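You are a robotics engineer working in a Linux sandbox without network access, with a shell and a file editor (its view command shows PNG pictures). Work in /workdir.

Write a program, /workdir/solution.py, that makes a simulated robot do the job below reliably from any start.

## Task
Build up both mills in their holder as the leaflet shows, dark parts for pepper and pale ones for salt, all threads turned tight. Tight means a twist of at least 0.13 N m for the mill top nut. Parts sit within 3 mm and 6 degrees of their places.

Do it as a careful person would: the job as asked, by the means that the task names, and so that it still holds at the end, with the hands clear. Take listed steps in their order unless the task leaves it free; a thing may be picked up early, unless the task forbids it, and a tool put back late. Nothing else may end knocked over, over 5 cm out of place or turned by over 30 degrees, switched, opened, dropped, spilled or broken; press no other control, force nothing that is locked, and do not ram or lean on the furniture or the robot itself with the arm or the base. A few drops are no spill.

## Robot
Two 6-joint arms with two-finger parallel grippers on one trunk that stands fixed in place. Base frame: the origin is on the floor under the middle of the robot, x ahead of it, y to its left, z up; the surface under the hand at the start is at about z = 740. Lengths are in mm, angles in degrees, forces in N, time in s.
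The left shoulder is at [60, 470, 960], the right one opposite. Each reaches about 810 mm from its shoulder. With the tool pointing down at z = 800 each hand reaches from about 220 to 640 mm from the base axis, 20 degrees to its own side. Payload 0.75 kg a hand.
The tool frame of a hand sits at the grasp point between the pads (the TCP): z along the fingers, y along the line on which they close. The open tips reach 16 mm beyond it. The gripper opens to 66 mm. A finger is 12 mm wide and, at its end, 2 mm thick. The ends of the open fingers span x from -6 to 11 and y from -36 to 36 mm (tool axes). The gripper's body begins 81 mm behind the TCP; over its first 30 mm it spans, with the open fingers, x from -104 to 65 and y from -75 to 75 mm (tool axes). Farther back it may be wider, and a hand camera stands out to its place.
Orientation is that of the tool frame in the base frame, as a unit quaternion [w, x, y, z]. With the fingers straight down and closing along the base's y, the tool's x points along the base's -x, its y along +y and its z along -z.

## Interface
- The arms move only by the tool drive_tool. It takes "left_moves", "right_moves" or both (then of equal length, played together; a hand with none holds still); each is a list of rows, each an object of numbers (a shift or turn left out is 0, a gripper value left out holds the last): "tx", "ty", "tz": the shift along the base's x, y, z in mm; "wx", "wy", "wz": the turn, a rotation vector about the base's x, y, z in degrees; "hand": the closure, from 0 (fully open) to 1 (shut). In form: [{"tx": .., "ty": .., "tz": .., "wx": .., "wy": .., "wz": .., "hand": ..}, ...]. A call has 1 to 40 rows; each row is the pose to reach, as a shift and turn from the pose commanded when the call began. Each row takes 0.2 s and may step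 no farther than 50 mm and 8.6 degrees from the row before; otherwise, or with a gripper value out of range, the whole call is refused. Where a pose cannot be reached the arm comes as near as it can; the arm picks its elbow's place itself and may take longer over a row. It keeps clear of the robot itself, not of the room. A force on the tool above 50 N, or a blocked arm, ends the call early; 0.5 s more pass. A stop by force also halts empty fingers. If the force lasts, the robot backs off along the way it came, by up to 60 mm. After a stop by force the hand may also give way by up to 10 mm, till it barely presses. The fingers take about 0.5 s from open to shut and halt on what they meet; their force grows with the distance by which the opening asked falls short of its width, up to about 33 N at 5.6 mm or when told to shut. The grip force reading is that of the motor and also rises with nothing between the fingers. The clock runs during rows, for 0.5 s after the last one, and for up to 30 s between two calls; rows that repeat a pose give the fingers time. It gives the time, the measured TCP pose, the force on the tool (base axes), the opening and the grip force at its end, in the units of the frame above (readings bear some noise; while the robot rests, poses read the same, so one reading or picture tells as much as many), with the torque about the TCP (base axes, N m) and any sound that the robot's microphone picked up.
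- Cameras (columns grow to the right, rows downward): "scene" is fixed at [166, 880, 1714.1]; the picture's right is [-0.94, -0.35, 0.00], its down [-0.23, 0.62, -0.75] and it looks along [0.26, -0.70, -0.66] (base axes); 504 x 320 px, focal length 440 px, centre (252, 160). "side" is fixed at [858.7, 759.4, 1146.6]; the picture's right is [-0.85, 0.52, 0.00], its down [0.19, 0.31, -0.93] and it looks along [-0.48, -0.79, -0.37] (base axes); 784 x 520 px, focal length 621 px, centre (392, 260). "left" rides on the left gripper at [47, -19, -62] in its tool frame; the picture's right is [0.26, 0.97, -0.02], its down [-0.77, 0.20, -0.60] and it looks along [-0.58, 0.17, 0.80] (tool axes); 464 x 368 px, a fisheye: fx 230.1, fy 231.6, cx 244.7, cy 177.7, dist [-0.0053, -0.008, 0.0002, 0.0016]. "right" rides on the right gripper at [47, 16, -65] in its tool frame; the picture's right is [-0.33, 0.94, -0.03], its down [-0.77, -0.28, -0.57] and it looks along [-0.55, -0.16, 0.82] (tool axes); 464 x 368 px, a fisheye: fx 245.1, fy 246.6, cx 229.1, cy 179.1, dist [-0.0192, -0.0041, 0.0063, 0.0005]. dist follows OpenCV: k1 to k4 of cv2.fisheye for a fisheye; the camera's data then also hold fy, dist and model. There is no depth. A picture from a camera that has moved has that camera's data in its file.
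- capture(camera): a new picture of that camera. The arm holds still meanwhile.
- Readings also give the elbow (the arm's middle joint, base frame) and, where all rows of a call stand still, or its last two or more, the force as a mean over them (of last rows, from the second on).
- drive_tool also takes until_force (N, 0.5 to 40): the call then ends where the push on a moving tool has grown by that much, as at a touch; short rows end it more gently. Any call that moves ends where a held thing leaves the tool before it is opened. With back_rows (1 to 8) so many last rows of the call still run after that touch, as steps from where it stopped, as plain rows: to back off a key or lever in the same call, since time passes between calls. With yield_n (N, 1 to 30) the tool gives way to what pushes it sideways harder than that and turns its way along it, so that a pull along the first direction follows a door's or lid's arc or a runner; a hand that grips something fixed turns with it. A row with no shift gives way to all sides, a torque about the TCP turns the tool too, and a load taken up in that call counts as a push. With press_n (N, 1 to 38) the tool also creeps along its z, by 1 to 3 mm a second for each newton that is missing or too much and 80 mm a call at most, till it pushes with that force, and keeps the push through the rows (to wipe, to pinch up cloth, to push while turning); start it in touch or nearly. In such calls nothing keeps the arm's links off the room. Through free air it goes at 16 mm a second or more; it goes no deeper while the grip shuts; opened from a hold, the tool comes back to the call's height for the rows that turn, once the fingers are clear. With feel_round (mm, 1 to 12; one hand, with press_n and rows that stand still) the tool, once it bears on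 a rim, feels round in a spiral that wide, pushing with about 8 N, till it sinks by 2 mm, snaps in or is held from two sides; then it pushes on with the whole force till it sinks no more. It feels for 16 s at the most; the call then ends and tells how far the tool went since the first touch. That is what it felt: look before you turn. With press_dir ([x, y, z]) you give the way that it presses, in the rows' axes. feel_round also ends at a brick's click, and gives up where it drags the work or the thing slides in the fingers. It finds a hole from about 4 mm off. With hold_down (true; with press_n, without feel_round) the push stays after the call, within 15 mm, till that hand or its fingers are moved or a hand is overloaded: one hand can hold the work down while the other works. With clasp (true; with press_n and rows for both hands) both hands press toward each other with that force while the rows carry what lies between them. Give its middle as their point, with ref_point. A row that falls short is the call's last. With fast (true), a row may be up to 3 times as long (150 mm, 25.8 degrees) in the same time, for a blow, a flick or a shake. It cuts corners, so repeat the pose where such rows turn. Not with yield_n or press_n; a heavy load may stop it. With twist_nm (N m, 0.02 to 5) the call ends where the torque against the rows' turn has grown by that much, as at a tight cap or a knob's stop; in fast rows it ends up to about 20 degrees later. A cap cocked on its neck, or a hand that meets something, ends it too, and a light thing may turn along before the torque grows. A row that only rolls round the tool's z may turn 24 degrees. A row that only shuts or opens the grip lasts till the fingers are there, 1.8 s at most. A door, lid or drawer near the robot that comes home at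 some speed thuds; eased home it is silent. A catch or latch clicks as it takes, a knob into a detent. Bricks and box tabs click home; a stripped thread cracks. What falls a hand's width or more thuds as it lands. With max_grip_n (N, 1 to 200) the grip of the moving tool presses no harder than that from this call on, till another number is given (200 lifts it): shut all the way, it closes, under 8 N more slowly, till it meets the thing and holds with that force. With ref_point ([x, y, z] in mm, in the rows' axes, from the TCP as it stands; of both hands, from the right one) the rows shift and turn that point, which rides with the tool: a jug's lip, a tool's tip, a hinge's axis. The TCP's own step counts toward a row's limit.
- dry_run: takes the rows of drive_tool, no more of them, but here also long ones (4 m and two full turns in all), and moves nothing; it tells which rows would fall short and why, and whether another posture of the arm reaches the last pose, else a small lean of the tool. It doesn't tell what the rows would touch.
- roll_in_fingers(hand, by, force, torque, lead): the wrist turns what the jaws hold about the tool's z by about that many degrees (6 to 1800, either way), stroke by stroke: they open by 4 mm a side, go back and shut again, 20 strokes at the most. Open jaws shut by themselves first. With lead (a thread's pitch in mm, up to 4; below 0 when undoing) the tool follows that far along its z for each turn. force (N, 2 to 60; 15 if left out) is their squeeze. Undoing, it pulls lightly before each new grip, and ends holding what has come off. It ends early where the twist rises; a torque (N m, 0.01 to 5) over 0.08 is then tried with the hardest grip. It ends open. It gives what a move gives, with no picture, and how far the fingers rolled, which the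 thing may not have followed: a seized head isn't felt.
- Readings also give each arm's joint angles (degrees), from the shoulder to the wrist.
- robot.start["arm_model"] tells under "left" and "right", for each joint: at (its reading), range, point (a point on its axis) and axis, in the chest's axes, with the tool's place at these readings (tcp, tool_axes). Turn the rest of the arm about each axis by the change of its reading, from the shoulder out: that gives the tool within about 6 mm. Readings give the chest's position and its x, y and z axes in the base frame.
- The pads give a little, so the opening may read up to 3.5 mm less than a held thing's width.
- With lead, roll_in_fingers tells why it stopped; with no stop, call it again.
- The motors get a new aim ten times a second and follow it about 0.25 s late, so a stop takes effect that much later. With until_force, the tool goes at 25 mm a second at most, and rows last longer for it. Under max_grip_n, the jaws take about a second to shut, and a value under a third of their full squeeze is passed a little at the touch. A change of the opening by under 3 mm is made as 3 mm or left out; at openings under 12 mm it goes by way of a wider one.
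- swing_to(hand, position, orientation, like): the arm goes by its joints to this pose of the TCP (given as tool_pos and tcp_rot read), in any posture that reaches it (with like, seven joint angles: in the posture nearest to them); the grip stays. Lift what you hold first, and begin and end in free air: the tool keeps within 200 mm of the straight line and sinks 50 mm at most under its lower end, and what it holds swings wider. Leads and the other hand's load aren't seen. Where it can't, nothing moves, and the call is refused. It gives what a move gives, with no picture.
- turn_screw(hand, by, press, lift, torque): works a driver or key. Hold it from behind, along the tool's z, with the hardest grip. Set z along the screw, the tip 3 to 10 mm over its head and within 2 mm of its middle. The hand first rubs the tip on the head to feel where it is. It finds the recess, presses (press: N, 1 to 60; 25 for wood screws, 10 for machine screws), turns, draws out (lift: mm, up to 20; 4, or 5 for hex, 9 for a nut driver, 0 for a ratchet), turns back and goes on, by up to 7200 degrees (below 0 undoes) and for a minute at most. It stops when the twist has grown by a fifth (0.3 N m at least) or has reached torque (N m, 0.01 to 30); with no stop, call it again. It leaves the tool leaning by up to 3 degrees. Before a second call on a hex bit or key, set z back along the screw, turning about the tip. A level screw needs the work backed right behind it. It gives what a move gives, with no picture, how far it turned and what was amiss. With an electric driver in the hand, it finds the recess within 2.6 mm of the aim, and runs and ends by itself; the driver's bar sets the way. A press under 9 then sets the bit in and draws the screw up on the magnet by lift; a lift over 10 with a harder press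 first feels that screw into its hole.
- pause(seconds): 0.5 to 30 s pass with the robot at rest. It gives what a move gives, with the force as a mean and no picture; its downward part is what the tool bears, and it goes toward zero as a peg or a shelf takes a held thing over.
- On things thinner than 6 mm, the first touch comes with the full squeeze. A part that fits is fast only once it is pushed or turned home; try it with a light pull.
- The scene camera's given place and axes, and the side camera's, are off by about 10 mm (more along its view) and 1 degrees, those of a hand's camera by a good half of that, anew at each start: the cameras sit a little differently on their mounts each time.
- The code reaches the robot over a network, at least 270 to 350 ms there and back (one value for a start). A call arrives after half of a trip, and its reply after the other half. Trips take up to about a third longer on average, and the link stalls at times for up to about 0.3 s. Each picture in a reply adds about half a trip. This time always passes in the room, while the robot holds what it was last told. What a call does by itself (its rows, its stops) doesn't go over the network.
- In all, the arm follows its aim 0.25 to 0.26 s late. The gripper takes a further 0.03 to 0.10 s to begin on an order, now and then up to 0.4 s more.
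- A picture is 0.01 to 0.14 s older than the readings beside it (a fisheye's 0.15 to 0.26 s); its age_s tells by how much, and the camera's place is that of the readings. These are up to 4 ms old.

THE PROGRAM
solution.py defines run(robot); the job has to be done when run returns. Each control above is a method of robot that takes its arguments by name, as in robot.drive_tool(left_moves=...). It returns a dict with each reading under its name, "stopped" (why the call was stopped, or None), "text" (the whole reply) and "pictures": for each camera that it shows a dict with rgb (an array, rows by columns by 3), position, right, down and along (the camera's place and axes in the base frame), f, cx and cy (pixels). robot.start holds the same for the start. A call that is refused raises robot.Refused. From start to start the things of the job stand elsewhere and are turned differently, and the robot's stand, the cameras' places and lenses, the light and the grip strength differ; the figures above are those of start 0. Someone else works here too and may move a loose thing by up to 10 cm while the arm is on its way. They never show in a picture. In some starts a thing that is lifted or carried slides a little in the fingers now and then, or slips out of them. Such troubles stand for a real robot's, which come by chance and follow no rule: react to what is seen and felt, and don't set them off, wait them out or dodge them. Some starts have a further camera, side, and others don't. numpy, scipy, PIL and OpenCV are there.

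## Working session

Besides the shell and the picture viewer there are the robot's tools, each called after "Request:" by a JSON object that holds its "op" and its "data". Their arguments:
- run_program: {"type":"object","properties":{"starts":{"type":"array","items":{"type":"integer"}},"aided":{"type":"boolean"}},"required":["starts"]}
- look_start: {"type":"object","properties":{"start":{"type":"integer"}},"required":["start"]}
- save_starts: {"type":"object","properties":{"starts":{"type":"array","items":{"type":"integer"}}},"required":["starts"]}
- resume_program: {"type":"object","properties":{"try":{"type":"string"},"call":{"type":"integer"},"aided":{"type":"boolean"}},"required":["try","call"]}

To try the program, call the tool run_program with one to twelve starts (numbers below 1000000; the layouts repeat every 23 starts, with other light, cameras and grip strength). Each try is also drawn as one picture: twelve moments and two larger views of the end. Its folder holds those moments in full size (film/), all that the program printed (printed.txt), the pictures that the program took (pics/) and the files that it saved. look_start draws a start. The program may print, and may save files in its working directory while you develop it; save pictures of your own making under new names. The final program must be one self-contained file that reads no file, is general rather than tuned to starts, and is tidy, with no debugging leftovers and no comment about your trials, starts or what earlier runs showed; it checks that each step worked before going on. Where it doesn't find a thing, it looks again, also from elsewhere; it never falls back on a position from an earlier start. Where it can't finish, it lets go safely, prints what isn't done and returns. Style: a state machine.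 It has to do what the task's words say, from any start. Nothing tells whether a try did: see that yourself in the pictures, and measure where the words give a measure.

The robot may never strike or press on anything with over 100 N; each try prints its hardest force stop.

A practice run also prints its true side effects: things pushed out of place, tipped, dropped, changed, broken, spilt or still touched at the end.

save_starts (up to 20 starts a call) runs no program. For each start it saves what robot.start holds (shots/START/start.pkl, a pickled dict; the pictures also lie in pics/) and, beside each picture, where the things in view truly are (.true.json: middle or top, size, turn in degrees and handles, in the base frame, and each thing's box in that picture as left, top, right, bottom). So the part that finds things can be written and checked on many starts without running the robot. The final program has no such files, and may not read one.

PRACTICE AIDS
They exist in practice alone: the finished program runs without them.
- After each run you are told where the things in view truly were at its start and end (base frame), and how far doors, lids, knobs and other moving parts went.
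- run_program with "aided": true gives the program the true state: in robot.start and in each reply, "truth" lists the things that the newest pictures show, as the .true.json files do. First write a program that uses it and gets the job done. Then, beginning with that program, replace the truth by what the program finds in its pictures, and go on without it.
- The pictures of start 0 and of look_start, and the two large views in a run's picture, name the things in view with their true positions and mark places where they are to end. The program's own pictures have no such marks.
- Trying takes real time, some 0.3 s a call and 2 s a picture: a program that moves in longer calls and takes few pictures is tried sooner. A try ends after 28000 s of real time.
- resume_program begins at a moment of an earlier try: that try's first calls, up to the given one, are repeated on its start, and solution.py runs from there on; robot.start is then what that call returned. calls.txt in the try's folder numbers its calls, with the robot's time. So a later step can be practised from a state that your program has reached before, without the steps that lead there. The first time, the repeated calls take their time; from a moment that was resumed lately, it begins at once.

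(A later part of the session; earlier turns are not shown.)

```bash
cd /workdir; cat src/g_plan.py src/a_geometry.py
```

```text
# ---------------------------------------------------------------- planning

# Boxes round a finger (y from its pad) and round the gripper's body and cameras: x, y and z, from and to.
FINGER_BOXES = np.reshape([(-4, 10, 0, 6, 4, 15.5), (-10, 16, 1, 13, -15, 4),
                           (-17, 22, 3, 20, -35, -15), (-22, 32, 3, 27, -81, -35)], (-1, 3, 2))
BODY_BOXES = np.reshape([(-35, 40, -80, 80, -115, -78), (-45, 45, -45, 45, -240, -110),
                         (-108, -30, -30, 30, -145, -88), (32, 70, -42, 42, -115, -54)], (-1, 3, 2))
CORNERS = np.array(list(itertools.product((0, 1), repeat=3)))
TIPS, NUT_PINCH = np.array([[3, 0, 15.5], [0.5, 0, 12.5]])
TOWING_GAP = 32

# For each kind of part: the heights at which it may be pinched, with its width there, and the best pitch.
PINCHES = {"shaft": ({42: 5, 58: 5}, 42), "ring": ({9: 33}, 25), "spring": ({17: 11}, 30),
           "body": ({86: 47, 52: 42, 14: 47.6}, 10), "guide": ({11: 16.4, 2.5: 35.6}, 10),
           "head": ({15: 46.8}, 10), "nut": ({10: 23.6}, 0)}
# How high each part's base sits over the floor of the cup's socket.
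SEATS = {"shaft": 0, "ring": 7, "spring": 20.6, "body": 7, "guide": 101, "head": 107, "nut": 141.3}


class Grip:
    """A way to hold a part; `part` is that part in the tool frame."""

    def __init__(self, thing, height, pitch, spin):
        self.height, self.pitch = height, pitch
        self.width = PINCHES[thing.kind][0][height] * thing.scale
        self.open = min(66, self.width + 20)
        self.part = Thing(thing.kind, [0, 0, 0], attitude(spin, pitch).T, thing.scale)
        self.part.middle = [3 if pitch else 0, 0, 12] - self.part.at(height)
        self.part.shade, self.part.buried = thing.shade, -np.inf

    def tool(self, middle, axes):
        """The tool's pose when the part has this one."""
        axes = axes @ self.part.axes.T
        return middle - axes @ self.part.middle, axes


class Room:
    """All that a hand must keep clear of: things, other points, the table, the robot, the leaflet and the wall."""

    def __init__(self, table, things, points, farthest):
        self.table, self.back = table, max(650, farthest + 30)
        skins = [thing.world(thing.shape.skin[::1 + len(thing.shape.skin) // 150]) for thing in things]
        self.points = np.concatenate(skins + [points, np.zeros((1, 3))])

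    def clearance(self, chain, point, axes, gap, held=None):
        boxes = np.r_[FINGER_BOXES + gap / 2 * Y[:, None], BODY_BOXES]
        corners = boxes[:, np.arange(3), CORNERS]
        x, y, z = np.moveaxis(point + np.stack([corners, corners * [1, -1, 1]], 1) @ axes.T - self.table * Z, -1, 0)
        free = [8 + z[0].min() * 2, z[1:4].min(), z[4:].min() - 6, (self.back + 0.6 * z - x).min(), 600 + y.min(),
                np.maximum(x - 210, z - 90).min(), np.hypot(x - 40, y).min() - 80]
        wrist = point - chain.HAND * axes[:, 2]
        way = unit(chain.shoulder - wrist)
        free.append(norm(self.points - wrist - np.outer(np.maximum((self.points - wrist) @ way, 0), way)).min() - 45)
        local = (self.points - point) @ axes
        local = local[norm(local + 50 * Z) < 200]
        if held:
            free += [held.distance(local).min(initial=99), held.moved(point, axes).floor - self.table - 20]
        local[:, 1] = abs(local[:, 1])
        free.append(outside(abs(local[:, None] - boxes.mean(2)) - np.ptp(boxes, axis=2) / 2).min(initial=99))
        return min(free)

    def ease(self, chain, poses, gap):
        """How comfortable the worst of these tool poses is, up to 1; not above 0 where one can't be had."""
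        slack = min(chain.slack(chain.solve(*pose)) for pose in poses) / 12
        if slack <= 0:
            return slack
        return min(1, slack, min(self.clearance(chain, *pose, gap) for pose in poses) / 10)

    def route(self, chain, start, end, gap, held, random):
        """A clear joint path. An empty hand goes high; a part that is held upright stays so."""
        ends = [chain.pose(start), chain.pose(end)]
        tight = [(pose[0], self.clearance(chain, *pose, gap, held) - 2) for pose in ends]
        level = held and all(angle(axes @ held.axis, Z) < 25 for _, axes in ends)
        high = 0 if held or abs(end - start).max() < 15 else self.table + 210
        for size in np.linspace(0, 1, 120):
            stops = [start]
            for point, axes in ends:
                point = np.r_[point[:2], max(point[2], high)] + size * (random.normal(0, 50, 3) + random.uniform(0, 300) * Z)
                stops.append(chain.within_reach(point, axes))
            path = [q for a, b in zip(stops, stops[1:] + [end]) for q in chain.between(a, b, 20, 7)]
            poses = [chain.pose(q) for q in path]
            if level:
                poses[:-1] = [(point, turn_onto(axes @ held.axis, Z) @ axes) for point, axes in poses[:-1]]
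                path = [chain.solve(*pose) for pose in poses]
            needs = [min([16] + [free + 0.15 * max(0, 1 - 2 * size) * norm(point - at) for at, free in tight]) for point, _ in poses]
            if (abs(np.diff([start] + path, axis=0)).max() < 40 and all(chain.passes(q, 6 if level else 0) for q in path)
                    and all(self.clearance(chain, *pose, gap, held) > need for pose, need in zip(poses, needs))):
                return path
        raise Trouble("no clear way for the hand")


def spins(thing):
    """The axes of a part, turned all the way round by steps that leave it the same."""
    return [thing.axes @ turn(a * Z) for a in range(0, 360, 60 if thing.kind == "shaft" else 15)]


def ways_to_pick(room, chain, grip, thing):
    """(ease, tool pose) of the ways in which this arm gets this grip."""
    for axes in spins(thing):
        point, axes = grip.tool(thing.middle, axes)
        if abs(axes[2, 1]) < 0.3 and axes[2, 2] < -0.4:
            ease = room.ease(chain, [(point, axes), (point - 40 * axes[:, 2], axes), (point + 20 * Z, axes)], grip.open)
            if ease > 0:
                yield ease, (point, axes)


def ways_to_put(room, chain, grip, seat, entry):
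    """(ease, part's axes, drop) of the ways to bring the part down to its seat from `entry` above it."""
    drops = range(6, 70, 12) if entry > 100 and seat.kind in ("ring", "spring") else [0]
    for axes in spins(seat):
        point, tool = grip.tool(seat.middle, axes)
        above = room.ease(chain, [(point + (entry + 12) * Z, tool)], grip.width)
        for drop in drops if above > 0 else []:
            ease = 2 * room.ease(chain, [(point + drop * Z, tool)], grip.width + 8)
            if ease > 0:
                yield min(above, ease) - drop / 150, axes, drop
                break


def grips(thing):
    """The grips to be tried; fingers that come from one end of a part don't pinch it at the other."""
    pitches, turns = [-30, -15, 0, 10, 20, 30, 36, 42], [0]
    if thing.kind == "shaft":
        pitches, turns = range(30, 61, 6), [0, 15, 30, 45]
    if thing.tilt > 40:
        pitches = range(-174, 181, 6)
    return [Grip(thing, height, pitch, spin) for height, pitch, spin in itertools.product(PINCHES[thing.kind][0], pitches, turns)
            if (height < 0.65 * thing.shape.height if abs(pitch) > 90 else height > 0.2 * thing.shape.height)]


def best_transfer(room, arms, thing, seat, entry, choices, random):
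    """The best (score, arm, grip, tool pose) to take a part so that it can be put on this seat."""
    heights, pitch = PINCHES[thing.kind]
    best, seats = (-np.inf,), [seat]
    if seat.kind == "shaft":  # how its six-sided foot is turned shows only once it is held
        seats += [Thing("shaft", seat.middle, seat.axes @ turn(a * Z), seat.scale) for a in (-20, -8, 8, 20, 30)]
    liked = [(random.normal(0, 0.03) - abs(grip.pitch - pitch) / 100 - 0.2 * list(heights).index(grip.height), arm, grip)
             for arm in arms for grip in choices]
    for liking, arm, grip in sorted(liked, key=lambda entry: -entry[0]):
        picks = list(ways_to_pick(room, arm.chain, grip, thing)) if liking + 2 > best[0] else []
        if picks and any(ways_to_put(room, arm.chain, grip, seat, entry)):
            ease, pose = max(picks, key=lambda pick: pick[0] + random.normal(0, 0.03))
            ease += np.mean([max((way[0] for way in ways_to_put(room, arm.chain, grip, seat, entry)), default=0) for seat in seats])
            best = max(best, (liking + ease, arm, grip, pose), key=lambda entry: entry[0])
    return best


def reach_needed(holder, chains, nuts):
    """How far the arms must reach, fingers down, to put each nut on a mill; both also serve both mills, pitched."""
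    cups = [holder.world(cup) for cup in HolderShape.CUPS.values()]
    shoulders = [min((chain.shoulder for chain in chains), key=lambda at: norm(at - nut.middle)) for nut in nuts]
    for_nuts = min(max([0] + [norm((a - b)[:2]) for a, b in zip(shoulders, order)]) for order in (cups, cups[::-1]))
    return max([for_nuts] + [norm((chain.shoulder - cup)[:2]) - 60 for chain in chains for cup in cups])


def tow_tracks(room, arms, holder, boards, nuts, random):
    """Series of poses that take the holder clear of all else to where both arms work with ease, the best first."""
    obstacles = np.r_[boards, room.points]
    obstacles = obstacles[(holder.distance(obstacles) > 6) & (abs(obstacles[:, 1] - holder.middle[1]) < 330)]
    tracks = []
    for _ in range(300):
        shift = np.r_[[random.uniform(250, 330), random.normal(0, 30)] - holder.middle[:2], 0]
        bend, spin = random.normal(0, [50, 70, 0]), random.uniform(-15, 15)
        track = slide(holder, shift, spin, bend)
        cost = (max(535, reach_needed(track[-1], [arm.chain for arm in arms], nuts)) + 0.2 * abs(spin)
                + 2 * max(0, 205 - track[-1].world(HolderShape.PLATE)[:, 0].min()) + 0.02 * norm(bend)
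                + sum(max(0, 14 - pose.distance(obstacles).min(initial=99)) for pose in track))
        tracks.append((cost, track))
    return [track for _, track in sorted(tracks, key=lambda entry: entry[0])[:5]]


def slide(holder, shift, spin, bend=0):
    return [Thing("holder", holder.middle + t * shift + t * (1 - t) * bend, turn(t * spin * Z) @ holder.axes, holder.scale)
            for t in np.linspace(0, 1, 11)]


def riding(room, arm, track, point, axes, gap):
    """(merit, arm, poses) of a tool that starts with this pose and goes along with the holder as far as it can."""
    merit, poses = 0, []
    for holder in track:
        pose = holder.world(track[0].local(point)), holder.axes @ track[0].axes.T @ axes
        ease = room.ease(arm.chain, [pose], gap)
        if ease < 0.3:
            break
        merit, poses = merit + ease, poses + [pose]
    return merit, arm, poses


def best_ride(rides):
    merit, *ride = max((ride for ride in rides if len(ride[2]) > 1), key=lambda ride: ride[0], default=[0])
    if not merit:
        raise Trouble("no way to slide the holder")
    return ride


def hold_by_cup(room, arms, tracks):
    """An arm and its tool poses for one of the tracks, with the fingertips in an empty cup."""
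    rides = []
    for number, track in enumerate(tracks):
        for pitch, askance, arm, cup in itertools.product(range(0, 37, 6), (0, -30, 30), arms, HolderShape.CUPS.values()):
            axes = attitude(bearing(track[0].world(cup) - arm.chain.shoulder) + askance, pitch)
            merit, *ride = riding(room, arm, track, track[0].world(cup) - axes @ TIPS, axes, TOWING_GAP)
            rides.append((merit * (1 - pitch / 300 - abs(askance) / 1000 - number / 50), *ride))
    return best_ride(rides)


def hold_by_mill(room, mills, arms, track):
    """An arm and its tool poses for the track, with the fingers round a mill's foot, and that place on the holder."""
    rides = []
    for arm, azimuth, pitch, cup in itertools.product(arms, range(-150, 151, 10), (58, 64), HolderShape.CUPS.values()):
        axes, pinch = attitude(azimuth, pitch), track[0].world(cup + 32 * Z)
        if mills.ease(arm.chain, [(pinch - back * axes[:, 2], axes) for back in (12, 60)], 66) > 0.3:
            merit, *ride = riding(room, arm, track, pinch - 12 * axes[:, 2], axes, 66)
            rides.append((merit * norm(track[-1].world(cup) - track[0].world(cup)), *ride, cup + 32 * Z))
    return best_ride(rides)
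import collections
import copy
import itertools

import cv2
import numpy as np
from scipy.spatial.transform import Rotation

X, Y, Z = np.eye(3)
STEPS = ("shaft", "ring", "spring", "body", "guide", "head", "nut")
SHADED = ("shaft", "ring", "body", "head")
SQUAT = ("ring", "guide", "head")
MILLS = ("pepper", "salt")
TABLE = 740.0  # nominal height; the true one is measured


# ---------------------------------------------------------------- geometry

def norm(v):
    return np.linalg.norm(v, axis=-1)


def unit(v):
    return v / (norm(v)[..., None] + 1e-12)


def turn(vector):
    """Rotation matrix of a rotation vector in degrees."""
    return cv2.Rodrigues(np.radians(np.asarray(vector, float)))[0]


def turn_vector(matrix):
    return np.degrees(Rotation.from_matrix(matrix).as_rotvec())


def angle(a, b):
    return np.degrees(np.arccos(np.clip(unit(a) @ unit(b), -1, 1)))


def turn_onto(a, b):
    """The smallest rotation that takes direction a to direction b."""
    axis = np.cross(a, b)
    return turn(angle(a, b) * (unit(axis) if norm(axis) > 1e-8 else X))


def wrap(degrees, period=360):
    return (degrees + period / 2) % period - period / 2


def bearing(v):
    return np.degrees(np.arctan2(v[..., 1], v[..., 0]))


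def heading(degrees):
    a = np.radians(degrees)
    return np.stack([np.cos(a), np.sin(a), 0 * a], -1)


def attitude(azimuth, pitch, roll=0):
    """Tool axes: fingers down, then pitched toward the azimuth, then rolled."""
    return turn(azimuth * Z) @ turn((180 - pitch) * Y) @ turn(roll * Z)


def sample(image, uv):
    """Bilinear lookup of an array of pixel positions, however it is shaped."""
    flat = np.ascontiguousarray(uv, np.float32).reshape(-1, 2)
    rows = np.pad(flat, ((0, 256 - len(flat) % 256), (0, 0))).reshape(-1, 256, 2)
    out = cv2.remap(image, rows, None, cv2.INTER_LINEAR)
    return out.reshape((-1,) + image.shape[2:])[:len(flat)].reshape(uv.shape[:-1] + image.shape[2:])


# -------------------------------------------------------------- kinematics

class Chain:
    """One arm's six joints, with the errors of their readings and of the camera's mount."""
    UPPER, FORE, HAND, BEND = 305.85, 300.0, 200.0, 11.225
    LOW = np.array([-170, -100, 20, -168, 14, -168])
    HIGH = np.array([170, 66, 172, 168, 120, 168])

    def __init__(self, side):
        self.side = side
        self.sign = 1 if side == "right" else -1
        self.shoulder = np.array([60, -470 * self.sign, 960.0])
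        self.errors = np.zeros(15)

    def forward(self, q):
        """The tool's pose as the robot reads it."""
        base = turn(self.sign * q[0] * Z)
        fore = base @ turn((q[1] + q[2]) * Y)
        axes = fore @ turn(self.sign * q[3] * Z) @ turn(q[4] * Y) @ turn(self.sign * q[5] * Z)
        upper = base @ turn((q[1] + self.BEND) * Y)
        return self.shoulder + self.UPPER * upper[:, 2] + self.FORE * fore[:, 2] + self.HAND * axes[:, 2], axes

    def inverse(self, point, axes):
        """Joint angles for a pose as the robot reads it; out of reach, the elbow is straight."""
        wrist = point - self.HAND * axes[:, 2] - self.shoulder
        elbow = np.arccos(min(1, (wrist @ wrist - self.UPPER ** 2 - self.FORE ** 2) / (2 * self.UPPER * self.FORE)))
        lean = (np.arctan2(norm(wrist[:2]), wrist[2])
                - np.arctan2(self.FORE * np.sin(elbow), self.UPPER + self.FORE * np.cos(elbow)))
        q1, q2 = np.degrees(lean) - self.BEND, np.degrees(elbow) + self.BEND
        m = (turn(bearing(wrist) * Z) @ turn((q1 + q2) * Y)).T @ axes
        return np.array([self.sign * bearing(wrist), q1, q2, self.sign * bearing(m[:, 2]),
                         angle(m[2], Z), self.sign * bearing(m[2] * [-1, 1, 1])])

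    def pose(self, q):
        """Where the tool truly is at these readings."""
        point, axes = self.forward(q + self.errors[:6])
        return point + self.errors[6:9], axes

    def solve(self, point, axes):
        """The readings at which the tool truly has this pose."""
        return self.inverse(point - self.errors[6:9], axes) - self.errors[:6]

    def slack(self, q):
        """Degrees left to the nearest joint limit or singular posture."""
        return min((q - self.LOW).min(), (self.HIGH - q).min())

    def passes(self, q, wrist):
        """Whether the arm can pass through this posture, with its wrist bent by so many degrees at least."""
        return (q > [-172, -102, 12, -172, wrist, -172]).all() and (q < self.HIGH + 3).all()

    def within_reach(self, point, axes, reach=598):
        """Joint angles for a pose, drawn in toward the shoulder if the arm is too short for it."""
        wrist = point - self.HAND * axes[:, 2] - self.shoulder
        spare = np.sqrt(max(reach ** 2 - wrist[2] ** 2, 1e4)) - norm(wrist[:2])
        return self.solve(point + min(spare, 0) * heading(bearing(wrist)), axes)

    def between(self, start, end, step, degrees):
        """Joint angles from start (left out) to end, with the tool's steps kept this small."""
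        poses = [self.forward(q) for q in np.linspace(start, end, 7)]
        need = max(max(norm(a[0] - b[0]) / step, norm(turn_vector(a[1] @ b[1].T)) / degrees)
                   for a, b in zip(poses, poses[1:]))
        count = int(max(6 * need, abs(end - start).max() / 12)) + 1
        return list(np.linspace(start, end, count + 1)[1:])
```

```bash
cd /workdir; cat src/d_shapes.py src/e_find.py
```

```text
# ------------------------------------------------------------------ shapes

class Turned:
    """A solid of revolution, from its half section: (radius, height) up the outside, then down the bore."""

    def __init__(self, *section):
        self.section = np.array(section, float)
        self.radius, self.height = self.section.max(0)
        self.section[:, 1] -= self.height / 2
        self.sides = np.roll(self.section, -1, 0) - self.section
        self.normals = unit(self.sides)[:, ::-1] * [1, -1]
        self.sharp = (self.normals * np.roll(self.normals, 1, 0)).sum(1) < 0.8
        solid = np.zeros((int(self.height * 8), int(self.radius * 8)), np.uint8)
        cv2.fillPoly(solid, [np.int32(np.array(section) * 8)], 1)
        self.solid = cv2.erode(solid, np.ones((4, 4)))
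        i, share = spread_over(np.ceil(norm(self.sides) / 3).astype(int) * (self.normals[:, 0] > -0.1))
        at = self.section[i] + share[:, None] * self.sides[i]
        i, share = spread_over(np.ceil(at[:, 0] * 1.5).astype(int))
        self.skin = heading(360 * share) * at[i, :1] + Z * at[i, 1:]

    def depth(self, axis):
        """How far it reaches below its middle when its axis points this way."""
        return (self.section @ [norm(axis[:2]), -axis[2]]).max()

    def contour(self, eye, spacing):
        """Points and tangents of the outline and rims that show from the eye, all in the solid's frame."""
        toward, far = bearing(eye), np.hypot(eye[0], eye[1]) + 1e-6
        (r, z), (nr, nz) = self.section.T, self.normals.T
        count = np.ceil(2 * np.pi * r / spacing).astype(int)
        i, share = spread_over(count)
        facing = [nr[k] * (far * np.cos(2 * np.pi * share) - r[i]) + nz[k] * (eye[2] - z[i]) > 0 for k in (i, i - 1)]
        shows = np.where(self.sharp[i], facing[0] | facing[1], facing[0] != facing[1])
        i, out = i[shows], heading(toward + 360 * share[shows])
        points, tangents = [out * r[i, None] + Z * z[i, None]], [out[:, [1, 0, 2]] * [-1, 1, 0]]
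        graze = (r - nz * (eye[2] - z) / (nr + 1e-9)) / far
        i, share = spread_over(np.round(norm(self.sides) / spacing).astype(int) * ((abs(graze) < 1) & (nr > 0)))
        at = self.section[i] + share[:, None] * self.sides[i]
        for way in (-1, 1):
            out = heading(toward + way * np.degrees(np.arccos(graze[i])))
            points.append(out * at[:, :1] + Z * at[:, 1:])
            tangents.append(unit(out * self.sides[i, :1] + Z * self.sides[i, 1:]))
        points, tangents = np.concatenate(points), np.concatenate(tangents)
        shows = ~self.hides(points, eye)
        return points[shows], tangents[shows]

    def hides(self, points, eye):
        way = unit(eye - points)
        reach = np.hypot(self.radius, self.height / 2)
        nearest = -(points * way).sum(1)
        along = np.linspace(np.maximum(nearest - reach, 1), np.maximum(nearest + reach, 1), 24, axis=1)
        ray = points[:, None] + way[:, None] * along[..., None]
        return sample(self.solid, 8 * np.stack([norm(ray[..., :2]), ray[..., 2] + self.height / 2], -1)).any(1)


def spread_over(counts):
    """For so many even samples on each item: the item's number and the share of the way along it."""
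    item = np.repeat(np.arange(len(counts)), counts)
    return item, (np.arange(len(item)) - (np.cumsum(counts) - counts)[item] + 0.5) / counts[item]


def along_lines(starts, ends, spacing):
    """Points and tangents on straight edges."""
    i, share = spread_over(np.ceil(norm(ends - starts) / spacing).astype(int))
    return starts[i] + share[:, None] * (ends - starts)[i], unit(ends - starts)[i]


class Keyed(Turned):
    """A turned solid that is six-sided between two heights: a shaft's foot, or the socket for it."""

    def __init__(self, corner, low, high, *section):
        super().__init__(*section)
        self.corner, self.high = corner, high - self.height / 2
        ring = corner * heading(np.arange(30, 360, 60)) + (low - self.height / 2) * Z
        self.lines = np.r_[ring, ring], np.r_[np.roll(ring, 1, 0), ring + (high - low) * Z]

    def contour(self, eye, spacing):
        points, tangents = super().contour(eye, spacing)
        keep = (norm(points[:, :2]) > self.corner) | (points[:, 2] > self.high + 0.1)
        flats = np.array(along_lines(*self.lines, spacing))
        return np.concatenate([(points[keep], tangents[keep]), flats[:, ~self.hides(flats[0], eye)]], 1)


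class HolderShape:
    """The plate with its two cups; the frame's origin is under the plate."""
    radius, height = 111, 28.6
    CUP = Keyed(11.1, 7.1, 7.1, (30.5, 0), (30.5, 14.5), (26.9, 14.5), (25.1, 12.9), (25.1, 7.1), (0, 7.1), (0, 0))
    CUPS = {"pepper": np.array([-52.3, 5.5, 21.35]), "salt": np.array([52.3, 5.5, 21.35])}
    PLATE = np.array([(100, 47.6, 12), (-100, 47.6, 12), (-100, -47.6, 12), (100, -47.6, 12)])

    def __init__(self):
        self.skin = np.concatenate([self.rim(3)[0]] + [cup + self.CUP.skin for cup in self.CUPS.values()])

    def rim(self, spacing):
        return along_lines(self.PLATE, np.roll(self.PLATE, 1, 0), spacing)

    def contour(self, eye, spacing):
        pieces = [self.rim(spacing)]
        for cup in self.CUPS.values():
            points, tangents = self.CUP.contour(eye - cup, spacing)
            pieces.append((points + cup, tangents))
        points, tangents = np.concatenate(pieces, 1)
        shows = ~self.hides(points, eye)
        return points[shows], tangents[shows]

    def hides(self, points, eye):
        return np.any([self.CUP.hides(points - cup, eye - cup) for cup in self.CUPS.values()], 0)


SHAPES = {
    "holder": HolderShape(),
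    "cup": HolderShape.CUP,
    "shaft": Keyed(10.5, 0, 6.8, (0, 0), (9.3, 0), (9.3, 6.8), (12.2, 6.8), (5.8, 20.6), (2.6, 20.6),
                   (2.6, 150.9), (0, 150.9)),
    "cone": Turned((0, 0), (9.8, 0), (9.8, 6.8), (12.2, 6.8), (5.8, 20.6), (0, 20.6)),
    "ring": Turned((16.5, 0), (16.5, 13), (16, 15.2), (8.8, 15.2), (14.2, 0)),
    "spring": Turned((5.5, 0), (5.5, 26.5), (4, 26.5), (4, 0)),
    "body": Turned((23.7, 0), (23.9, 22), (21, 45), (21, 60), (23.8, 85), (23.4, 100),
                   (19.5, 100), (19.2, 94), (14.1, 94), (14.1, 20), (17.3, 16), (17.9, 0)),
    "guide": Turned((17.8, 0.3), (17.8, 4.7), (8.2, 4.7), (8.2, 14), (7.4, 16.2), (3.1, 16.2), (3.1, 1.6), (4.6, 0)),
    "head": Turned((22.8, 0), (23.4, 7), (23.4, 16), (23, 22), (20.4, 29.2), (3.3, 34.3), (3.3, 18), (9, 13), (9.3, 0)),
    "nut": Turned((4.7, 0), (4.7, 2.9), (10.1, 2.9), (11.3, 5.8), (11.9, 8.8), (11.8, 11.7), (11, 14.7), (9.6, 17.6),
                  (0, 17.6), (0, 10), (2.5, 10), (2.5, 0)),
}
DRUMS = {"shaft": [(12, 22), (2.5, 150.9)], "guide": [(17.8, 4.7), (8.2, 16.2)]}


def outside(excess):
    """Distance from a box, given how far a point lies beyond each pair of its faces."""
    return norm(np.maximum(excess, 0)) + np.minimum(excess.max(-1), 0)


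class Thing:
    """Something that was seen: its middle, its axes and how well the pictures bear it out."""

    def __init__(self, kind, middle, axes, scale):
        self.kind, self.shape, self.scale = kind, SHAPES[kind], scale
        self.middle, self.axes = np.array(middle, float), axes
        self.shade, self.margin = None, 0.0
        self.buried = 13 if kind == "shaft" else -np.inf

    @property
    def axis(self):
        return self.axes[:, 2]

    @property
    def tilt(self):
        return angle(self.axis, Z)

    @property
    def floor(self):
        return self.middle[2] - self.scale * self.shape.depth(self.axis)

    def at(self, height):
        """The point of its axis that lies so far over its base."""
        return self.world((height - self.shape.height / 2) * Z)

    def distance(self, points):
        """How far points are from its outside; below zero within."""
        local = self.local(points)
        if self.kind == "holder":
            parts = [outside(abs(local - 6 * Z) - [100, 47.6, 6.5])]
            drums = [(local - cup + 7.25 * Z, 30.5, 14.5) for cup in self.shape.CUPS.values()]
        else:
            parts, local = [], local + self.shape.height / 2 * Z
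            drums = [(local, *drum) for drum in DRUMS.get(self.kind, [(self.shape.radius, self.shape.height)])]
        parts += [outside(np.stack([norm(p[..., :2]) - r, abs(p[..., 2] - h / 2) - h / 2], -1)) for p, r, h in drums]
        return self.scale * np.min(parts, 0)

    def moved(self, point, axes):
        """A copy, taken from the frame with this pose into the frame around it."""
        other = copy.copy(self)
        other.middle, other.axes = point + axes @ self.middle, axes @ self.axes
        return other

    def local(self, points):
        return (points - self.middle) @ self.axes / self.scale

    def world(self, points):
        return self.middle + self.scale * points @ self.axes.T

    def colour(self, views):
        """The median colour of its skin in the views, against the table's wood; of a shaft, that of its cone."""
        skin = self.shape.skin
        if self.kind == "shaft":
            skin = skin[(abs(skin[:, 2] + 57) < 4) & (norm(skin[:, :2]) > 4)]
        seen = [np.zeros((1, 3))]
        for view in views:
            points = self.world(skin[~self.shape.hides(skin, self.local(view.eye))])
            seen.append(view.colours(view.project(points[view.sees(points)])))
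        return np.median(np.concatenate(seen), 0)

    def edges(self, view, spacing, others=()):
        """Its edges in a view: points, pixels, normals, and how the edges shift as the points move."""
        points, tangents = self.shape.contour(self.local(view.eye), spacing * norm(view.eye - self.middle) / 240)
        points, tangents = self.world(points), tangents @ self.axes.T
        shows = view.sees(points) & (self.local(points)[:, 2] > self.buried - self.shape.height / 2)
        for other in others:
            shows &= ~other.shape.hides(other.local(points), other.local(view.eye))
        points, tangents = points[shows], tangents[shows]
        across = unit(np.cross(points - view.eye, tangents))
        uv, ahead, aside = view.project(np.stack([points, points + 0.1 * tangents, points + 0.1 * across]))
        normal = unit(ahead - uv)[:, ::-1] * [1, -1]
        return points, uv, normal, across * 10 * ((aside - uv) * normal).sum(1)[:, None]


def edge_peaks(view, uv, normal, reach):
    """Edges on either side of expected ones: their offsets in pixels and their weights from 0 to 1."""
    steps = np.arange(-reach - 1, reach + 2)
    across, along = view.edge_strength(uv[:, None] + steps[:, None] * normal[:, None], normal[:, None])
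    before, here, after = across[:, :-2], across[:, 1:-1], across[:, 2:]
    offset = steps[1:-1] + np.clip(0.5 * (after - before) / np.maximum(2 * here - before - after, 1e-3), -0.5, 0.5)
    strength = np.maximum(here - 1.5 * along[:, 1:-1], 0) ** 2 * (here > before) * (here >= after)
    return offset, strength / (strength + 9)


def fit(thing, views, shift=10.0, tilt=10.0, stretch=0.0, spin=0.0, blurs=(4, 2, 1, 0.6), others=(), pivot=None):
    """Move the thing till its edges lie on those in the views.

    shift (mm, along its own axes), tilt and spin (degrees) and stretch tell how far it may be off;
    pivot is the height on its axis that it tilts about.
    """
    spread = np.r_[np.ones(3) * shift, np.radians([tilt, tilt, spin]), stretch] + 1e-6
    total = np.zeros(7)
    pivot = thing.shape.height / 2 if pivot is None else pivot
    for blur in blurs:
        rows, peaks = [], []
        for view in views:
            points, uv, normal, gain = thing.edges(view, max(2, blur), others)
            arm = points - thing.at(pivot)
            rows.append(np.c_[gain @ thing.axes, np.cross(arm, gain) @ thing.axes, (arm * gain).sum(1)])
            peaks.append(edge_peaks(view, uv, normal, max(5, int(2.5 * blur + 1))))
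        slope, (offset, weight) = np.concatenate(rows), np.concatenate(peaks, 1)
        change = np.zeros(7)
        for _ in range(8):
            near = weight * np.exp(-0.5 * ((offset - (slope @ change)[:, None]) / blur) ** 2)
            share = near / (near.sum(1, keepdims=True) + 0.3) / blur ** 2 / 6
            information = slope.T * share.sum(1) @ slope + np.diag(spread ** -2.0)
            change = np.linalg.solve(information, slope.T @ (share * offset).sum(1) - total / spread ** 2)
        total += change
        place = thing.at(pivot) + thing.axes @ change[:3]
        thing.axes = thing.axes @ turn(np.degrees(change[3:6]))
        thing.middle = thing.middle + place - thing.at(pivot)
        thing.scale *= 1 + change[6]
    thing.margin = (near.sum() - weight.mean(1).sum() * 2.5 * blur) / (len(near) + 10)
    return thing


# ---------------------------------------------------------- finding things

class EdgeVolume:
    """The views' edges averaged on a stack of levels: only at its true height does an edge stay sharp."""
    PITCH, RISE, LEVELS = 1.5, 3.0, 44

    def __init__(self, views, table):
        self.table, self.points = table, floor_grid(table, self.PITCH)
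        rows, columns = self.points.shape[:2]
        maps = [self.flat_edges(view) for view in views]
        self.edges = np.zeros((self.LEVELS, 3, rows, columns), np.int8)
        for level in range(self.LEVELS):
            total = np.zeros((rows, columns, 4), np.int16)
            for view, layers in zip(views, maps):
                k = 1 - level * self.RISE / (view.eye[2] - table)
                x, y, _ = (view.eye - self.points[0, 0]) / self.PITCH - k * (len(layers) // 2)
                if k > 0.3:
                    total += cv2.warpAffine(layers, np.array([[k, 0, y], [0, k, x]]), (columns, rows))
            self.edges[level] = np.moveaxis(total[..., :3] / (total[..., 3:] + 1000) * 127, -1, 0).round()

    def flat_edges(self, view):
        """A view laid flat on the table, in thousandths: its edges' directions, its upright edges and its weight."""
        high = view.eye[2] - self.table
        size = (2 * int(1.4 * high / self.PITCH) + 1,) * 2
        rays = np.dstack([*np.indices(size) - size[0] // 2, np.full(size, -high / self.PITCH)])
        uv = view.project(view.eye + rays)
        flat = sample(view.tones(), uv)
        slope = cv2.Scharr(flat, -1, 0, 1, scale=1 / 32) + 1j * cv2.Scharr(flat, -1, 1, 0, scale=1 / 32)
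        edge = -(slope ** 2).mean(2) / ((abs(slope) ** 2).mean(2) + 25)
        upright = (edge * np.exp(-2j * np.radians(bearing(rays)))).real
        weight = sample(view.clear, uv) * np.clip(-5 * unit(rays)[..., 2] - 2.9, 0, 1)
        return np.int16(np.dstack([edge.real, edge.imag, upright, np.ones(size)]) * weight[..., None] * 1000)

    def peaks(self, score, most):
        peak = score == cv2.dilate(score, np.ones((13, 13)))
        return np.argwhere(peak)[np.argsort(-score[peak])[:most]]

    def rods(self, most):
        upright = cv2.GaussianBlur(np.sort(self.edges[12:, 2], 0)[:20].mean(0), (0, 0), 1.2)
        return [self.points[i, j] for i, j in self.peaks(upright, most)]

    def search(self, shape, scale, poses, most):
        """The likeliest (middle, axes) of a shape that may lie in any of these (height, axes)."""
        rows, columns = self.points.shape[:2]
        best, which = np.zeros((rows, columns), np.float32), np.zeros((rows, columns), int)
        for number, (height, axes) in enumerate(poses):
            points, tangents = np.concatenate([shape.contour((300 * Z + 110 * heading(a)) @ axes, 4 + shape.radius / 2)
                                               for a in (0, 120, 240)], 1) @ axes.T
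            cells = np.round((scale * points + height * Z) / [self.PITCH, self.PITCH, self.RISE]).astype(int)
            score = np.zeros_like(best)
            for (i, j, level), way in zip(cells, (tangents[:, 0] + 1j * tangents[:, 1]) ** 2 / len(cells)):
                cos, sin = self.edges[np.clip(level, 0, self.LEVELS - 1), :2,
                                      max(i, 0):rows + min(i, 0), max(j, 0):columns + min(j, 0)]
                score[max(-i, 0):rows - max(i, 0), max(-j, 0):columns - max(j, 0)] += cv2.addWeighted(
                    cos, way.real, sin, way.imag, 0, dtype=cv2.CV_32F)
            which[score > best] = number
            best = np.maximum(best, score)
        return [(self.points[i, j] + poses[which[i, j]][0] * Z, poses[which[i, j]][1]) for i, j in self.peaks(best, most)]


def nearest_views(views, point, most=8):
    return sorted((view for view in views if view.sees(point) and norm(view.eye - point) < 480),
                  key=lambda view: norm(view.eye - point))[:most]


def find_holder(volume, views, before, parts):
    """The holder with these parts in it, from a pair of its cups or from where it was; it gives the size of all."""
    cups = [middle for middle, _ in volume.search(HolderShape.CUP, 1.01, [(21.5, np.eye(3))], 8)]
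    guesses, found = [copy.copy(before)] if before else [], []
    for pepper, salt in itertools.permutations(cups, 2):
        scale, axes = norm(salt - pepper) / 104.6, turn(bearing(salt - pepper) * Z)
        if 0.9 < scale < 1.12 and (not parts or axes[:, 0] @ before.axes[:, 0] > 0):
            guesses.append(Thing("holder", (pepper + salt) / 2 - axes @ [0, 5.5, 21.5], axes, before.scale if before else scale))
    for holder in guesses:
        near = nearest_views(views, holder.middle, 14)
        others = [part.moved(holder.world(before.local(part.middle)) - part.middle, np.eye(3)) for part in parts]
        if near:
            found.append(fit(holder, near, 3, 0, stretch=0 if before else 0.02, spin=2, others=others))
    return max((holder for holder in found if holder.margin > 0.13), key=lambda holder: holder.margin, default=None)


# The edge margin that a well seen part of each kind has.
TYPICAL = {"shaft": 0.28, "ring": 0.33, "spring": 0.22, "body": 0.24, "guide": 0.3, "head": 0.42, "nut": 0.33}


def glitter(spring, views):
    """How much busier the pictures are along a spring than beside it; its outline alone is faint."""
    scores = []
    for view in views:
        aside = np.outer([-3, 0, 3, -13, -11, 11, 13], unit(np.cross(spring.axis, spring.middle - view.eye)))
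        points = np.linspace(spring.at(3), spring.at(25), 12)[:, None] + aside
        uv = view.project(points)
        across, _ = view.edge_strength(uv, unit(uv[:, 2:3] - uv[:, :1])[..., ::-1] * [1, -1])
        busy = across ** 2 / (across ** 2 + 25) * view.sees(points)
        scores.append(busy[:, :3].mean() - busy[:, 3:].mean())
    return np.mean(scores)


def coils(spring, views):
    """How plainly the stripes of a spring's coils show in close views from the side, up to about 1."""
    heights, scores = np.linspace(-8, 12, 60)[:, None], []
    for view in views:
        front = 5.2 * heading(bearing(spring.local(view.eye)) + np.arange(-50, 51, 20))
        tones = np.diff(sample(view.tones().mean(2), view.project(spring.world(front[:, None] + heights * Z)))) * np.hanning(59)
        scores.append((abs(tones @ np.exp(2j * np.pi * heights[1:] / 3.1)) ** 2).sum() / (tones ** 2 + 0.3).sum() / 20)
    return np.mean(scores)


def cone_margin(shaft, views):
    """How well a shaft's cone shows; any long straight edge would pass for the rod of one that lies."""
    return fit(Thing("cone", shaft.at(10.3), shaft.axes, shaft.scale), views, (1, 1, 3), 0, blurs=(3, 1.5, 0.8)).margin


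def judge(thing, views, table):
    """How sure a fitted part is, about 1 at best; it also gets its shade."""
    light, warm, green = thing.colour(views)
    if thing.kind in SHADED:
        thing.shade = "salt" if light > {"ring": -0.06, "head": -0.38}.get(thing.kind, -0.3) else "pepper"
    sure = thing.margin / TYPICAL[thing.kind] * min(1, 0.4 + 0.15 * len(views))
    if warm + green < -0.15 if thing.kind == "guide" else warm + green > -0.04 and thing.kind not in ("body", "head"):
        sure *= 0.4
    if thing.kind == "spring":
        sure = min(sure, 1) * max(0, glitter(thing, views) - 0.1) / 0.3
    if thing.kind == "shaft":
        longer = thing.moved(45 * thing.axis, np.eye(3))
        longer.buried = 112
        sure -= 2 * max(0, fit(longer, views, 0, 0, blurs=(0.6,)).margin)
    if thing.kind == "shaft" and thing.tilt > 40:
        sure = min(sure, cone_margin(thing, views) / 0.3)
    afloat = max(0, abs(thing.floor - table - 4) - (12 if 40 < thing.tilt < 150 else 6.5))
    return sure - 0.1 * afloat - 0.004 * max(0, thing.middle[0] - 720) - 0.1 * (thing.tilt > 40) - 0.15 * (thing.tilt > 150)


def ways_to_lie(kind):
    """The axes that a part may have when it has fallen over."""
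    tilts = {"shaft": [94], "body": [72, 90, 108], "guide": [20, 128], "head": [20, 90, 165], "nut": [40, 85]}
    bearings = np.arange(0, 360, min(30, 500 / SHAPES[kind].height))
    return [turn(tilt * heading(a)) for tilt in tilts.get(kind, [20, 90]) for a in bearings] + [turn(180 * X)]


def guesses_at(volume, kind, scale, fallen):
    """Guesses at parts of one kind, standing or else lying any way."""
    shape, ways = SHAPES[kind], ways_to_lie(kind) if fallen else [np.eye(3)]
    if kind == "shaft" and not fallen:
        guesses = [(foot + (base + 75.5) * scale * Z, ways[0]) for foot in volume.rods(12) for base in (0, 7.7)]
    else:
        poses = [(scale * shape.depth(axes[:, 2]) + base, axes) for axes in ways for base in (0, 4, 8)]
        guesses = volume.search(shape, scale, poses, 25 if shape.radius < 12 else 12)
    if fallen:
        guesses += [(middle, axes @ turn(180 * X)) for middle, axes in guesses]
    return [Thing(kind, middle, axes, scale) for middle, axes in guesses if kind != "spring" or axes[2, 2] > axes[0, 2] - 0.1]


def weigh(guesses, views, table):
    """Fit these guesses to the nearest views: (how sure, part) for each."""
    for guess in guesses:
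        near = nearest_views(views, guess.middle)
        if len(near) > 1:
            tilt = 12 if guess.tilt > 10 or guess.kind in SQUAT else 3
            thing = fit(Thing(guess.kind, guess.middle, guess.axes, guess.scale), near, 4, tilt, blurs=(3, 2, 1.4, 1, 0.6))
            if thing.tilt < min(20, 140 / thing.shape.radius):
                thing = fit(Thing(thing.kind, thing.middle, np.eye(3), thing.scale), near, 2, 0, blurs=(1, 0.6))
            yield judge(thing, near, table), thing


def overlap(a, b):
    return min(a.distance(b.world(b.shape.skin)).min(), a.distance(b.middle), norm(a.middle - b.middle) - 19) < -4


def find_parts(volume, views, wanted, known, before, decoys):
    """The wanted parts (kind, shade) that are seen beside the known things; one counts less at a decoy (kind, place)."""
    pool, doubtful = list(weigh(before, views, volume.table)), wanted

    def rank(entry):
        sure, thing = entry
        doubts = sum(kind == thing.kind and norm(place - thing.middle) < 15 for kind, place in decoys)
        return 0.3 * doubts - sure * (0.6 if thing.kind == "nut" else 1)  # a nut's outline also fits into larger parts

    for fallen in (False, True):
        for kind in {kind for kind, _ in doubtful}:
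            pool += weigh(guesses_at(volume, kind, known[0].scale, fallen), views, volume.table)
        found, missing, doubtful = [], list(wanted), list(wanted)
        for sure, thing in sorted(pool, key=rank):
            name = thing.kind, thing.shade
            if sure > 0.3 and name in missing and not any(overlap(other, thing) for other in known + found):
                thing.sure = sure
                found.append(thing)
                missing.remove(name)
                if sure > 0.6:
                    doubtful.remove(name)
    return found


def find_cover(views, table):
    """Points of the table that grey boards cover, and points in the space over the red stand, which has posts."""
    points = floor_grid(table + 4, 8)
    red = np.ma.array([view.colours(view.project(points)) @ [0, 0.5, -1] for view in views],
                      mask=[~view.sees(points) | (norm(points - view.eye) > 480) for view in views])
    red = np.ma.median(red, 0).filled(0)
    board, wood = np.percentile(red[:65, 20:-15], [5, 60])
    boards = points[cv2.morphologyEx(np.uint8(red < 0.6 * board + 0.4 * wood), cv2.MORPH_OPEN, np.ones((3, 3))) > 0]
    stand = points[::2, ::2][cv2.erode(np.uint8(red > wood + 0.25), np.ones((5, 5)))[::2, ::2] > 0]
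    return boards, np.concatenate([stand + height * Z for height in range(20, 240, 40)])


def best_fit(guesses, views, *spread, **options):
    return max((fit(copy.copy(guess), views, *spread, **options) for guess in guesses), key=lambda thing: thing.margin)
```

```bash
cd /workdir; cat tools/mk.py tools/dev.py tools/lg tools/py tools/scr.py; cat tools/devstate.py | head -60
```

```text
# mk.py [-r try call [-n state]] [-s stop expression] [-p patch code] [-f]: builds solution.py with the development layer
import argparse
from rp import *
ap=argparse.ArgumentParser(); ap.add_argument('-r',nargs=2); ap.add_argument('-n'); ap.add_argument('-s',default='count>400'); ap.add_argument('-p',default=''); a=ap.parse_args()
R=None
if a.r:
    n=int(a.r[1]); job,state=job_at(a.r[0],n); assert job.robot.n==n; R=(n,a.n or state.__name__,base64.b64encode(dumps(job)).decode()); print('resume',R[:2])
src=''.join(open(f).read() for f in sorted(glob.glob('/workdir/src/*.py')))+open('/workdir/tools/dev.py').read()+f'RESUME={R!r}\nSTOP={a.s!r}\nPATCH={a.p!r}\n'
compile(src,'s','exec'); open('/workdir/solution.py','w').write(src)


# ======================= development layer (not part of the final program)
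import pickle, io, base64, time, traceback
np.set_printoptions(precision=1,suppress=True,linewidth=200)
G=globals()
class P(pickle.Pickler):
    def persistent_id(s,o):
        if type(o).__name__ in('Rec','Replay'): return 'robot'
        if isinstance(o,type) and o.__name__ in('Job','Arm','Chain','Thing','Grip','View','Trouble'): return 'c'+o.__name__
        if type(o).__name__=='View': return 'views'
        if isinstance(o,list) and o and type(o[0]).__name__=='View': return 'views'
        for k,v in SHAPES.items():
            if o is v: return 's'+k
def dumps(o): b=io.BytesIO(); P(b).dump(o); return b.getvalue()
def loads(b,robot):
    class U(pickle.Unpickler):
        def persistent_load(s,k): return robot if k=='robot' else [] if k=='views' else G[k[1:]] if k[0]=='c' else SHAPES[k[1:]]
    return U(io.BytesIO(b)).load()
def refresh(job,start):
    class R: pass
    R.start=start; new=Job(R)
    for a,b in zip([job]+job.arms,[new]+new.arms):
        for k in list(a.__dict__):
            if hasattr(type(a),k): del a.__dict__[k]
        for k,v in b.__dict__.items(): a.__dict__.setdefault(k,v)
    return job
import builtins
def say(*a): builtins.print(*a,file=open('dev.txt','a'))
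def print(*a,**k):
    if "RESUME" in G: say("  >>",*a)
    builtins.print(*a,**k)
class Rec:
    def __init__(s,robot,n): s.r=robot; s.start=robot.start; s.Refused=robot.Refused; s.n=n; s.truth=[]; s.keep('start',{},robot.start)
    def keep(s,name,kw,r):
        r=dict(r)
        if r.get('pictures'): r['pictures']={k:{**p,'rgb':cv2.imencode('.jpg',np.asarray(p['rgb'],np.uint8),[1,96,cv2.IMWRITE_JPEG_SAMPLING_FACTOR,cv2.IMWRITE_JPEG_SAMPLING_FACTOR_444])[1]} for k,p in r['pictures'].items()}; s.truth=r.get('truth') or []
        pickle.dump((s.n,name,kw,r),open('calls.pkl','ab'))
    def __getattr__(s,name):
        def call(**kw):
            s.n+=1; r=getattr(s.r,name)(**kw); s.keep(name,kw,r)
            if r.get('stopped') or name=='roll_in_fingers': say('   !',s.n,name,{k:v for k,v in kw.items() if 'moves' not in k},r.get('stopped'),'|',r['text'].split('time_s')[0][:300].replace('\n',' '))
            return r
        return call
def true_of(robot,th):
    T=[t for t in robot.truth if (th.kind if th.kind!='shaft' else 'grinder shaft') in t['name']]
    if not T: return ''
    t=min(T,key=lambda t:norm(t['centre']-th.middle)); return f"true-fit {t['centre']-th.middle} tilt {t.get('tilt')}"+(f" dyaw {wrap(t['yaw']-bearing(th.axes[:,0]),60):.0f}" if th.kind in('shaft','holder') else '')
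def hook(robot,job):
    adv=Arm.advance; nud=Arm.drive; S={}
    def advance(s,local,goal,way,stops,*a,**k):
        S['t']=(local,goal); S['o']=[]; r=adv(s,local,goal,way,stops,*a,**k); say('   adv',robot.n,r,*S['o']); S.clear(); return r
    def feel(s,local,goal,*a):
        S["t"]=(local,goal); S["o"]=[]; fee(s,local,goal,*a); say("   feel",robot.n,*S["o"]); S.clear()
    fee=Arm.feel_in; Arm.feel_in=feel
    def drive(s,v,*a,**k):
        r=nud(s,v,*a,**k)
        if S: S['o'].append('(%.1f %.1f %.1f)'%tuple(s.where(S['t'][0])-S['t'][1]))
        return r
    Arm.advance=advance; Arm.drive=drive
    import inspect
    tg=Job.tighten
    def tighten(s):
        o=[]; rl=Arm.roll
        def roll(a,*x,**k): r=rl(a,*x,**k); o.append(int(round(100*a.twist))); return r
        Arm.roll=roll
        try: return tg(s)
        finally: Arm.roll=rl; say('   twists',*o,'gap',s.arm.gap)
    Job.tighten=tighten
    br=Arm.bear
    def bear(s,d):
        p=s.pose[0]; br(s,d); say('   bear',d,s.pose[0]-p,'F',s.reply[s.side+'_contact_force'][2],'gap',s.gap,[t['yaw'] for t in robot.truth if 'holder' in t['name']])
    Arm.bear=bear
    cg=Job.nut_has_caught
    def caught(s): r=cg(s); say('   caught',r); return r
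    Job.nut_has_caught=caught
    for name in('coils','glitter','cone_margin'):
        def w2(th,views,f=G[name]):
            r=f(th,views)
            if 'self' in inspect.currentframe().f_back.f_locals: say('  ',f.__name__,'%.2f'%r)
            return r
        G[name]=w2
    for name in('fit','best_fit'):
        def wrapper(th,views,*a,f=G[name],**k):
            t0=th if isinstance(th,Thing) else th[0]; m=t0.middle.copy(); r=f(th,views,*a,**k); who=inspect.currentframe().f_back
            if 'self' in who.f_locals:
                held=norm(r.middle)<300; w=r.moved(*job.arm.pose) if held else r
                say('   fit',robot.n,who.f_code.co_name,r.kind,r.at(job.grip.height) if held else r.middle,'moved',r.at(job.grip.height)-job.gripped.at(job.grip.height) if held else r.middle-m,'tilt %.1f m %.2f'%(w.tilt,r.margin),true_of(robot,w))
            return r
        G[name]=wrapper
def run(robot):
    robot=Rec(robot,RESUME[0] if RESUME else 0); t0=time.time()
    if RESUME:
        job=loads(base64.b64decode(RESUME[2]),robot); state=getattr(job,RESUME[1])
        for a in job.arms:
            if a.side+'_tool_pos' in robot.start: a.note(robot.start)
    else: job=Job(robot); state=job.start
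    if PATCH: pickle.dump((robot.n,state.__name__,dumps(job)),open('states.pkl','ab'))
    hook(robot,job); exec(PATCH,{**G,'job':job,'robot':robot}); count=0; seen={}; last=None
    try:
      while state:
        pickle.dump((robot.n,state.__name__,dumps(job)),open('states.pkl','ab')); name=state.__name__; done=sum(len(s[1:]) for s in job.stacks.values()); count+=1; seen[name]=seen.get(name,0)+1; times=seen[name]
        say(robot.n,'%.0fs'%(time.time()-t0),name,done,*((job.arm.side,job.mill,job.part.kind,job.part.shade,job.part.middle,'pitch',job.grip.pitch,'h',job.grip.height,'aside'*bool(job.spot)) if name=='pick' else ('gap',job.arm.gap) if name in('aim','put_aside') else ()))
        if name=='choose' and last=='survey': say('   loose',*[f'{p.kind}{(p.shade or "")[:1]}({p.middle[0]:.0f},{p.middle[1]:.0f})'+f'L{p.tilt:.0f}'*int(p.tilt>15)+f':{p.sure:.2f}' for p in job.loose],'holder %.2f'%job.holder.margin)
        last=name
        if eval(STOP): builtins.print('dev stop',name,done); break
        state=job.step(state) if hasattr(job,'step') else state()
    except Exception: say(traceback.format_exc()); print('crash',traceback.format_exc()[-300:])
#!/bin/bash
# lg RUN FROM TO [grep -v pattern]: the log between two call numbers, condensed
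/workdir/tools/log.sh $1 | awk -v a=$2 -v b=$3 '/^[0-9]/{n=$1} n>=a&&n<=b' | awk '/measure_held|fit [0-9]+ (pick|check)/{k=$2 $3; if(k==last) next; last=k} {print}' | sed -E 's/^([0-9]+) [0-9]+s /\1 /; s/true-fit/tf/; s/moved/mv/; s/measure_//; s/ fit //; s/; the commanded pose.*//; s/drive_tool //' | grep -vE "${4:-^$}" | cut -c1-230
#!/bin/bash
# runs a script from stdin with the replay tools loaded; a stale picture is removed first
rm -f /workdir/view/a.png; cd /workdir/tools; (echo "from rp import *"; cat) | OMP_NUM_THREADS=1 OPENBLAS_NUM_THREADS=1 python3 - "$@"
from rp import *
import sys
def calls(t):
    f=open(f'/workdir/runs/{t}/calls.pkl','rb')
    while 1:
        try: yield pickle.load(f)
        except EOFError: return
def states(t):
    f=open(f'/workdir/runs/{t}/states.pkl','rb')
    while 1:
        try: yield pickle.load(f)
        except EOFError: return
for t in sys.argv[1:]:
    S=list(states(t)); C={c[0]:c for c in calls(t)}; print('==',t)
    for (n,name,b),(m,nx,_) in zip(S,S[1:]):
        if name in('screw','regrip','tighten'):
            job=loads(b,None); s=job.arm.side; r=C[m][3]; ch=job.arm.chain; q=ch.inverse(*read_pose(r,s)); p,a=ch.pose(q); pin=p+12*a[:,2]
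            seat,_=job.seat(job.mill)
            print(m,name[:3],'gap',r[s+'_finger_gap'],'w %.1f'%job.grip.width,'rel',(pin-np.r_[job.tip[:2],seat.at(10)[2]]).round(1),'tw',r[s+'_moment'][2],'F',r[s+'_contact_force'][2],(r['stopped'] or '')[:25])
# prints code that carries a start's calibration into an experiment
from lib import *
s=int(sys.argv[1]); V,z,T,ch=load(s); mount={v.chain.side:v.mount for v in V}; P=[]
for t in T:
    k=kind_of(t['name'])
    if k in SHAPES and k!='holder':
        th=Thing(k,t['centre'],np.eye(3),[u for u in T if 'holder' in u['name']][0]['size'][0]/200); vs=[v for v in V if v.sees(th.middle) and norm(v.eye-th.middle)<420]
        fit(th,vs,10,2,blurs=(8,4,2,1,.6)); P.append((t['name'],th.middle.round(2).tolist())); print(t['name'],t['centre'],th.middle-t['centre'],len(vs),round(th.margin,2),file=sys.stderr)
print('import pickle\nTABLE=',z,'\nPARTS=',P,'\nDEV=',{k:(ch[k].errors.tolist(),mount[k][0].tolist(),mount[k][1].tolist()) for k in ch})
print('''
np.set_printoptions(precision=2,suppress=True,linewidth=200)
LOG=[]
def dev_arms(robot):
    arms=[Arm(robot,s) for s in('left','right')]
    for a in arms:
        e,p,R=map(np.array,DEV[a.side]); a.chain.errors=e; a.mounts=[(p,R)]
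        p,A=a.pose; a.swing(a.chain.solve(np.r_[p[:2],max(p[2],980)],A)); home(a)
    return arms
def go(a,p,A,**k):
    q=a.chain.solve(np.array(p,float),A); assert a.chain.slack(q)>-5,(p,q); a.follow([q],**k)
def line(a,p,A=None,**k):
    p0,A0=a.pose; A=A0 if A is None else A
    a.follow([a.chain.solve(x,A) for x in np.linspace(p0,p,int(norm(p-p0)/20)+2)[1:]],**k)
def home(a): go(a,[280,-350*a.chain.sign,1000.],attitude(30*a.chain.sign,0))
def snap(a,tag=''):
    c=a.robot.capture(camera=a.side); LOG.append(dict(side=a.side,pic=c['pictures'][a.side],gap=a.gap,tag=tag,truth=c.get('truth')))
    pickle.dump(LOG,open('log.pkl','wb')); return View(c['pictures'][a.side],a.chain,a.mounts[0],a.gap)
def part(name,x,y): return min((np.array(p) for n,p in PARTS if name in n),key=lambda p:norm(p[:2]-[x,y]))
''')
```

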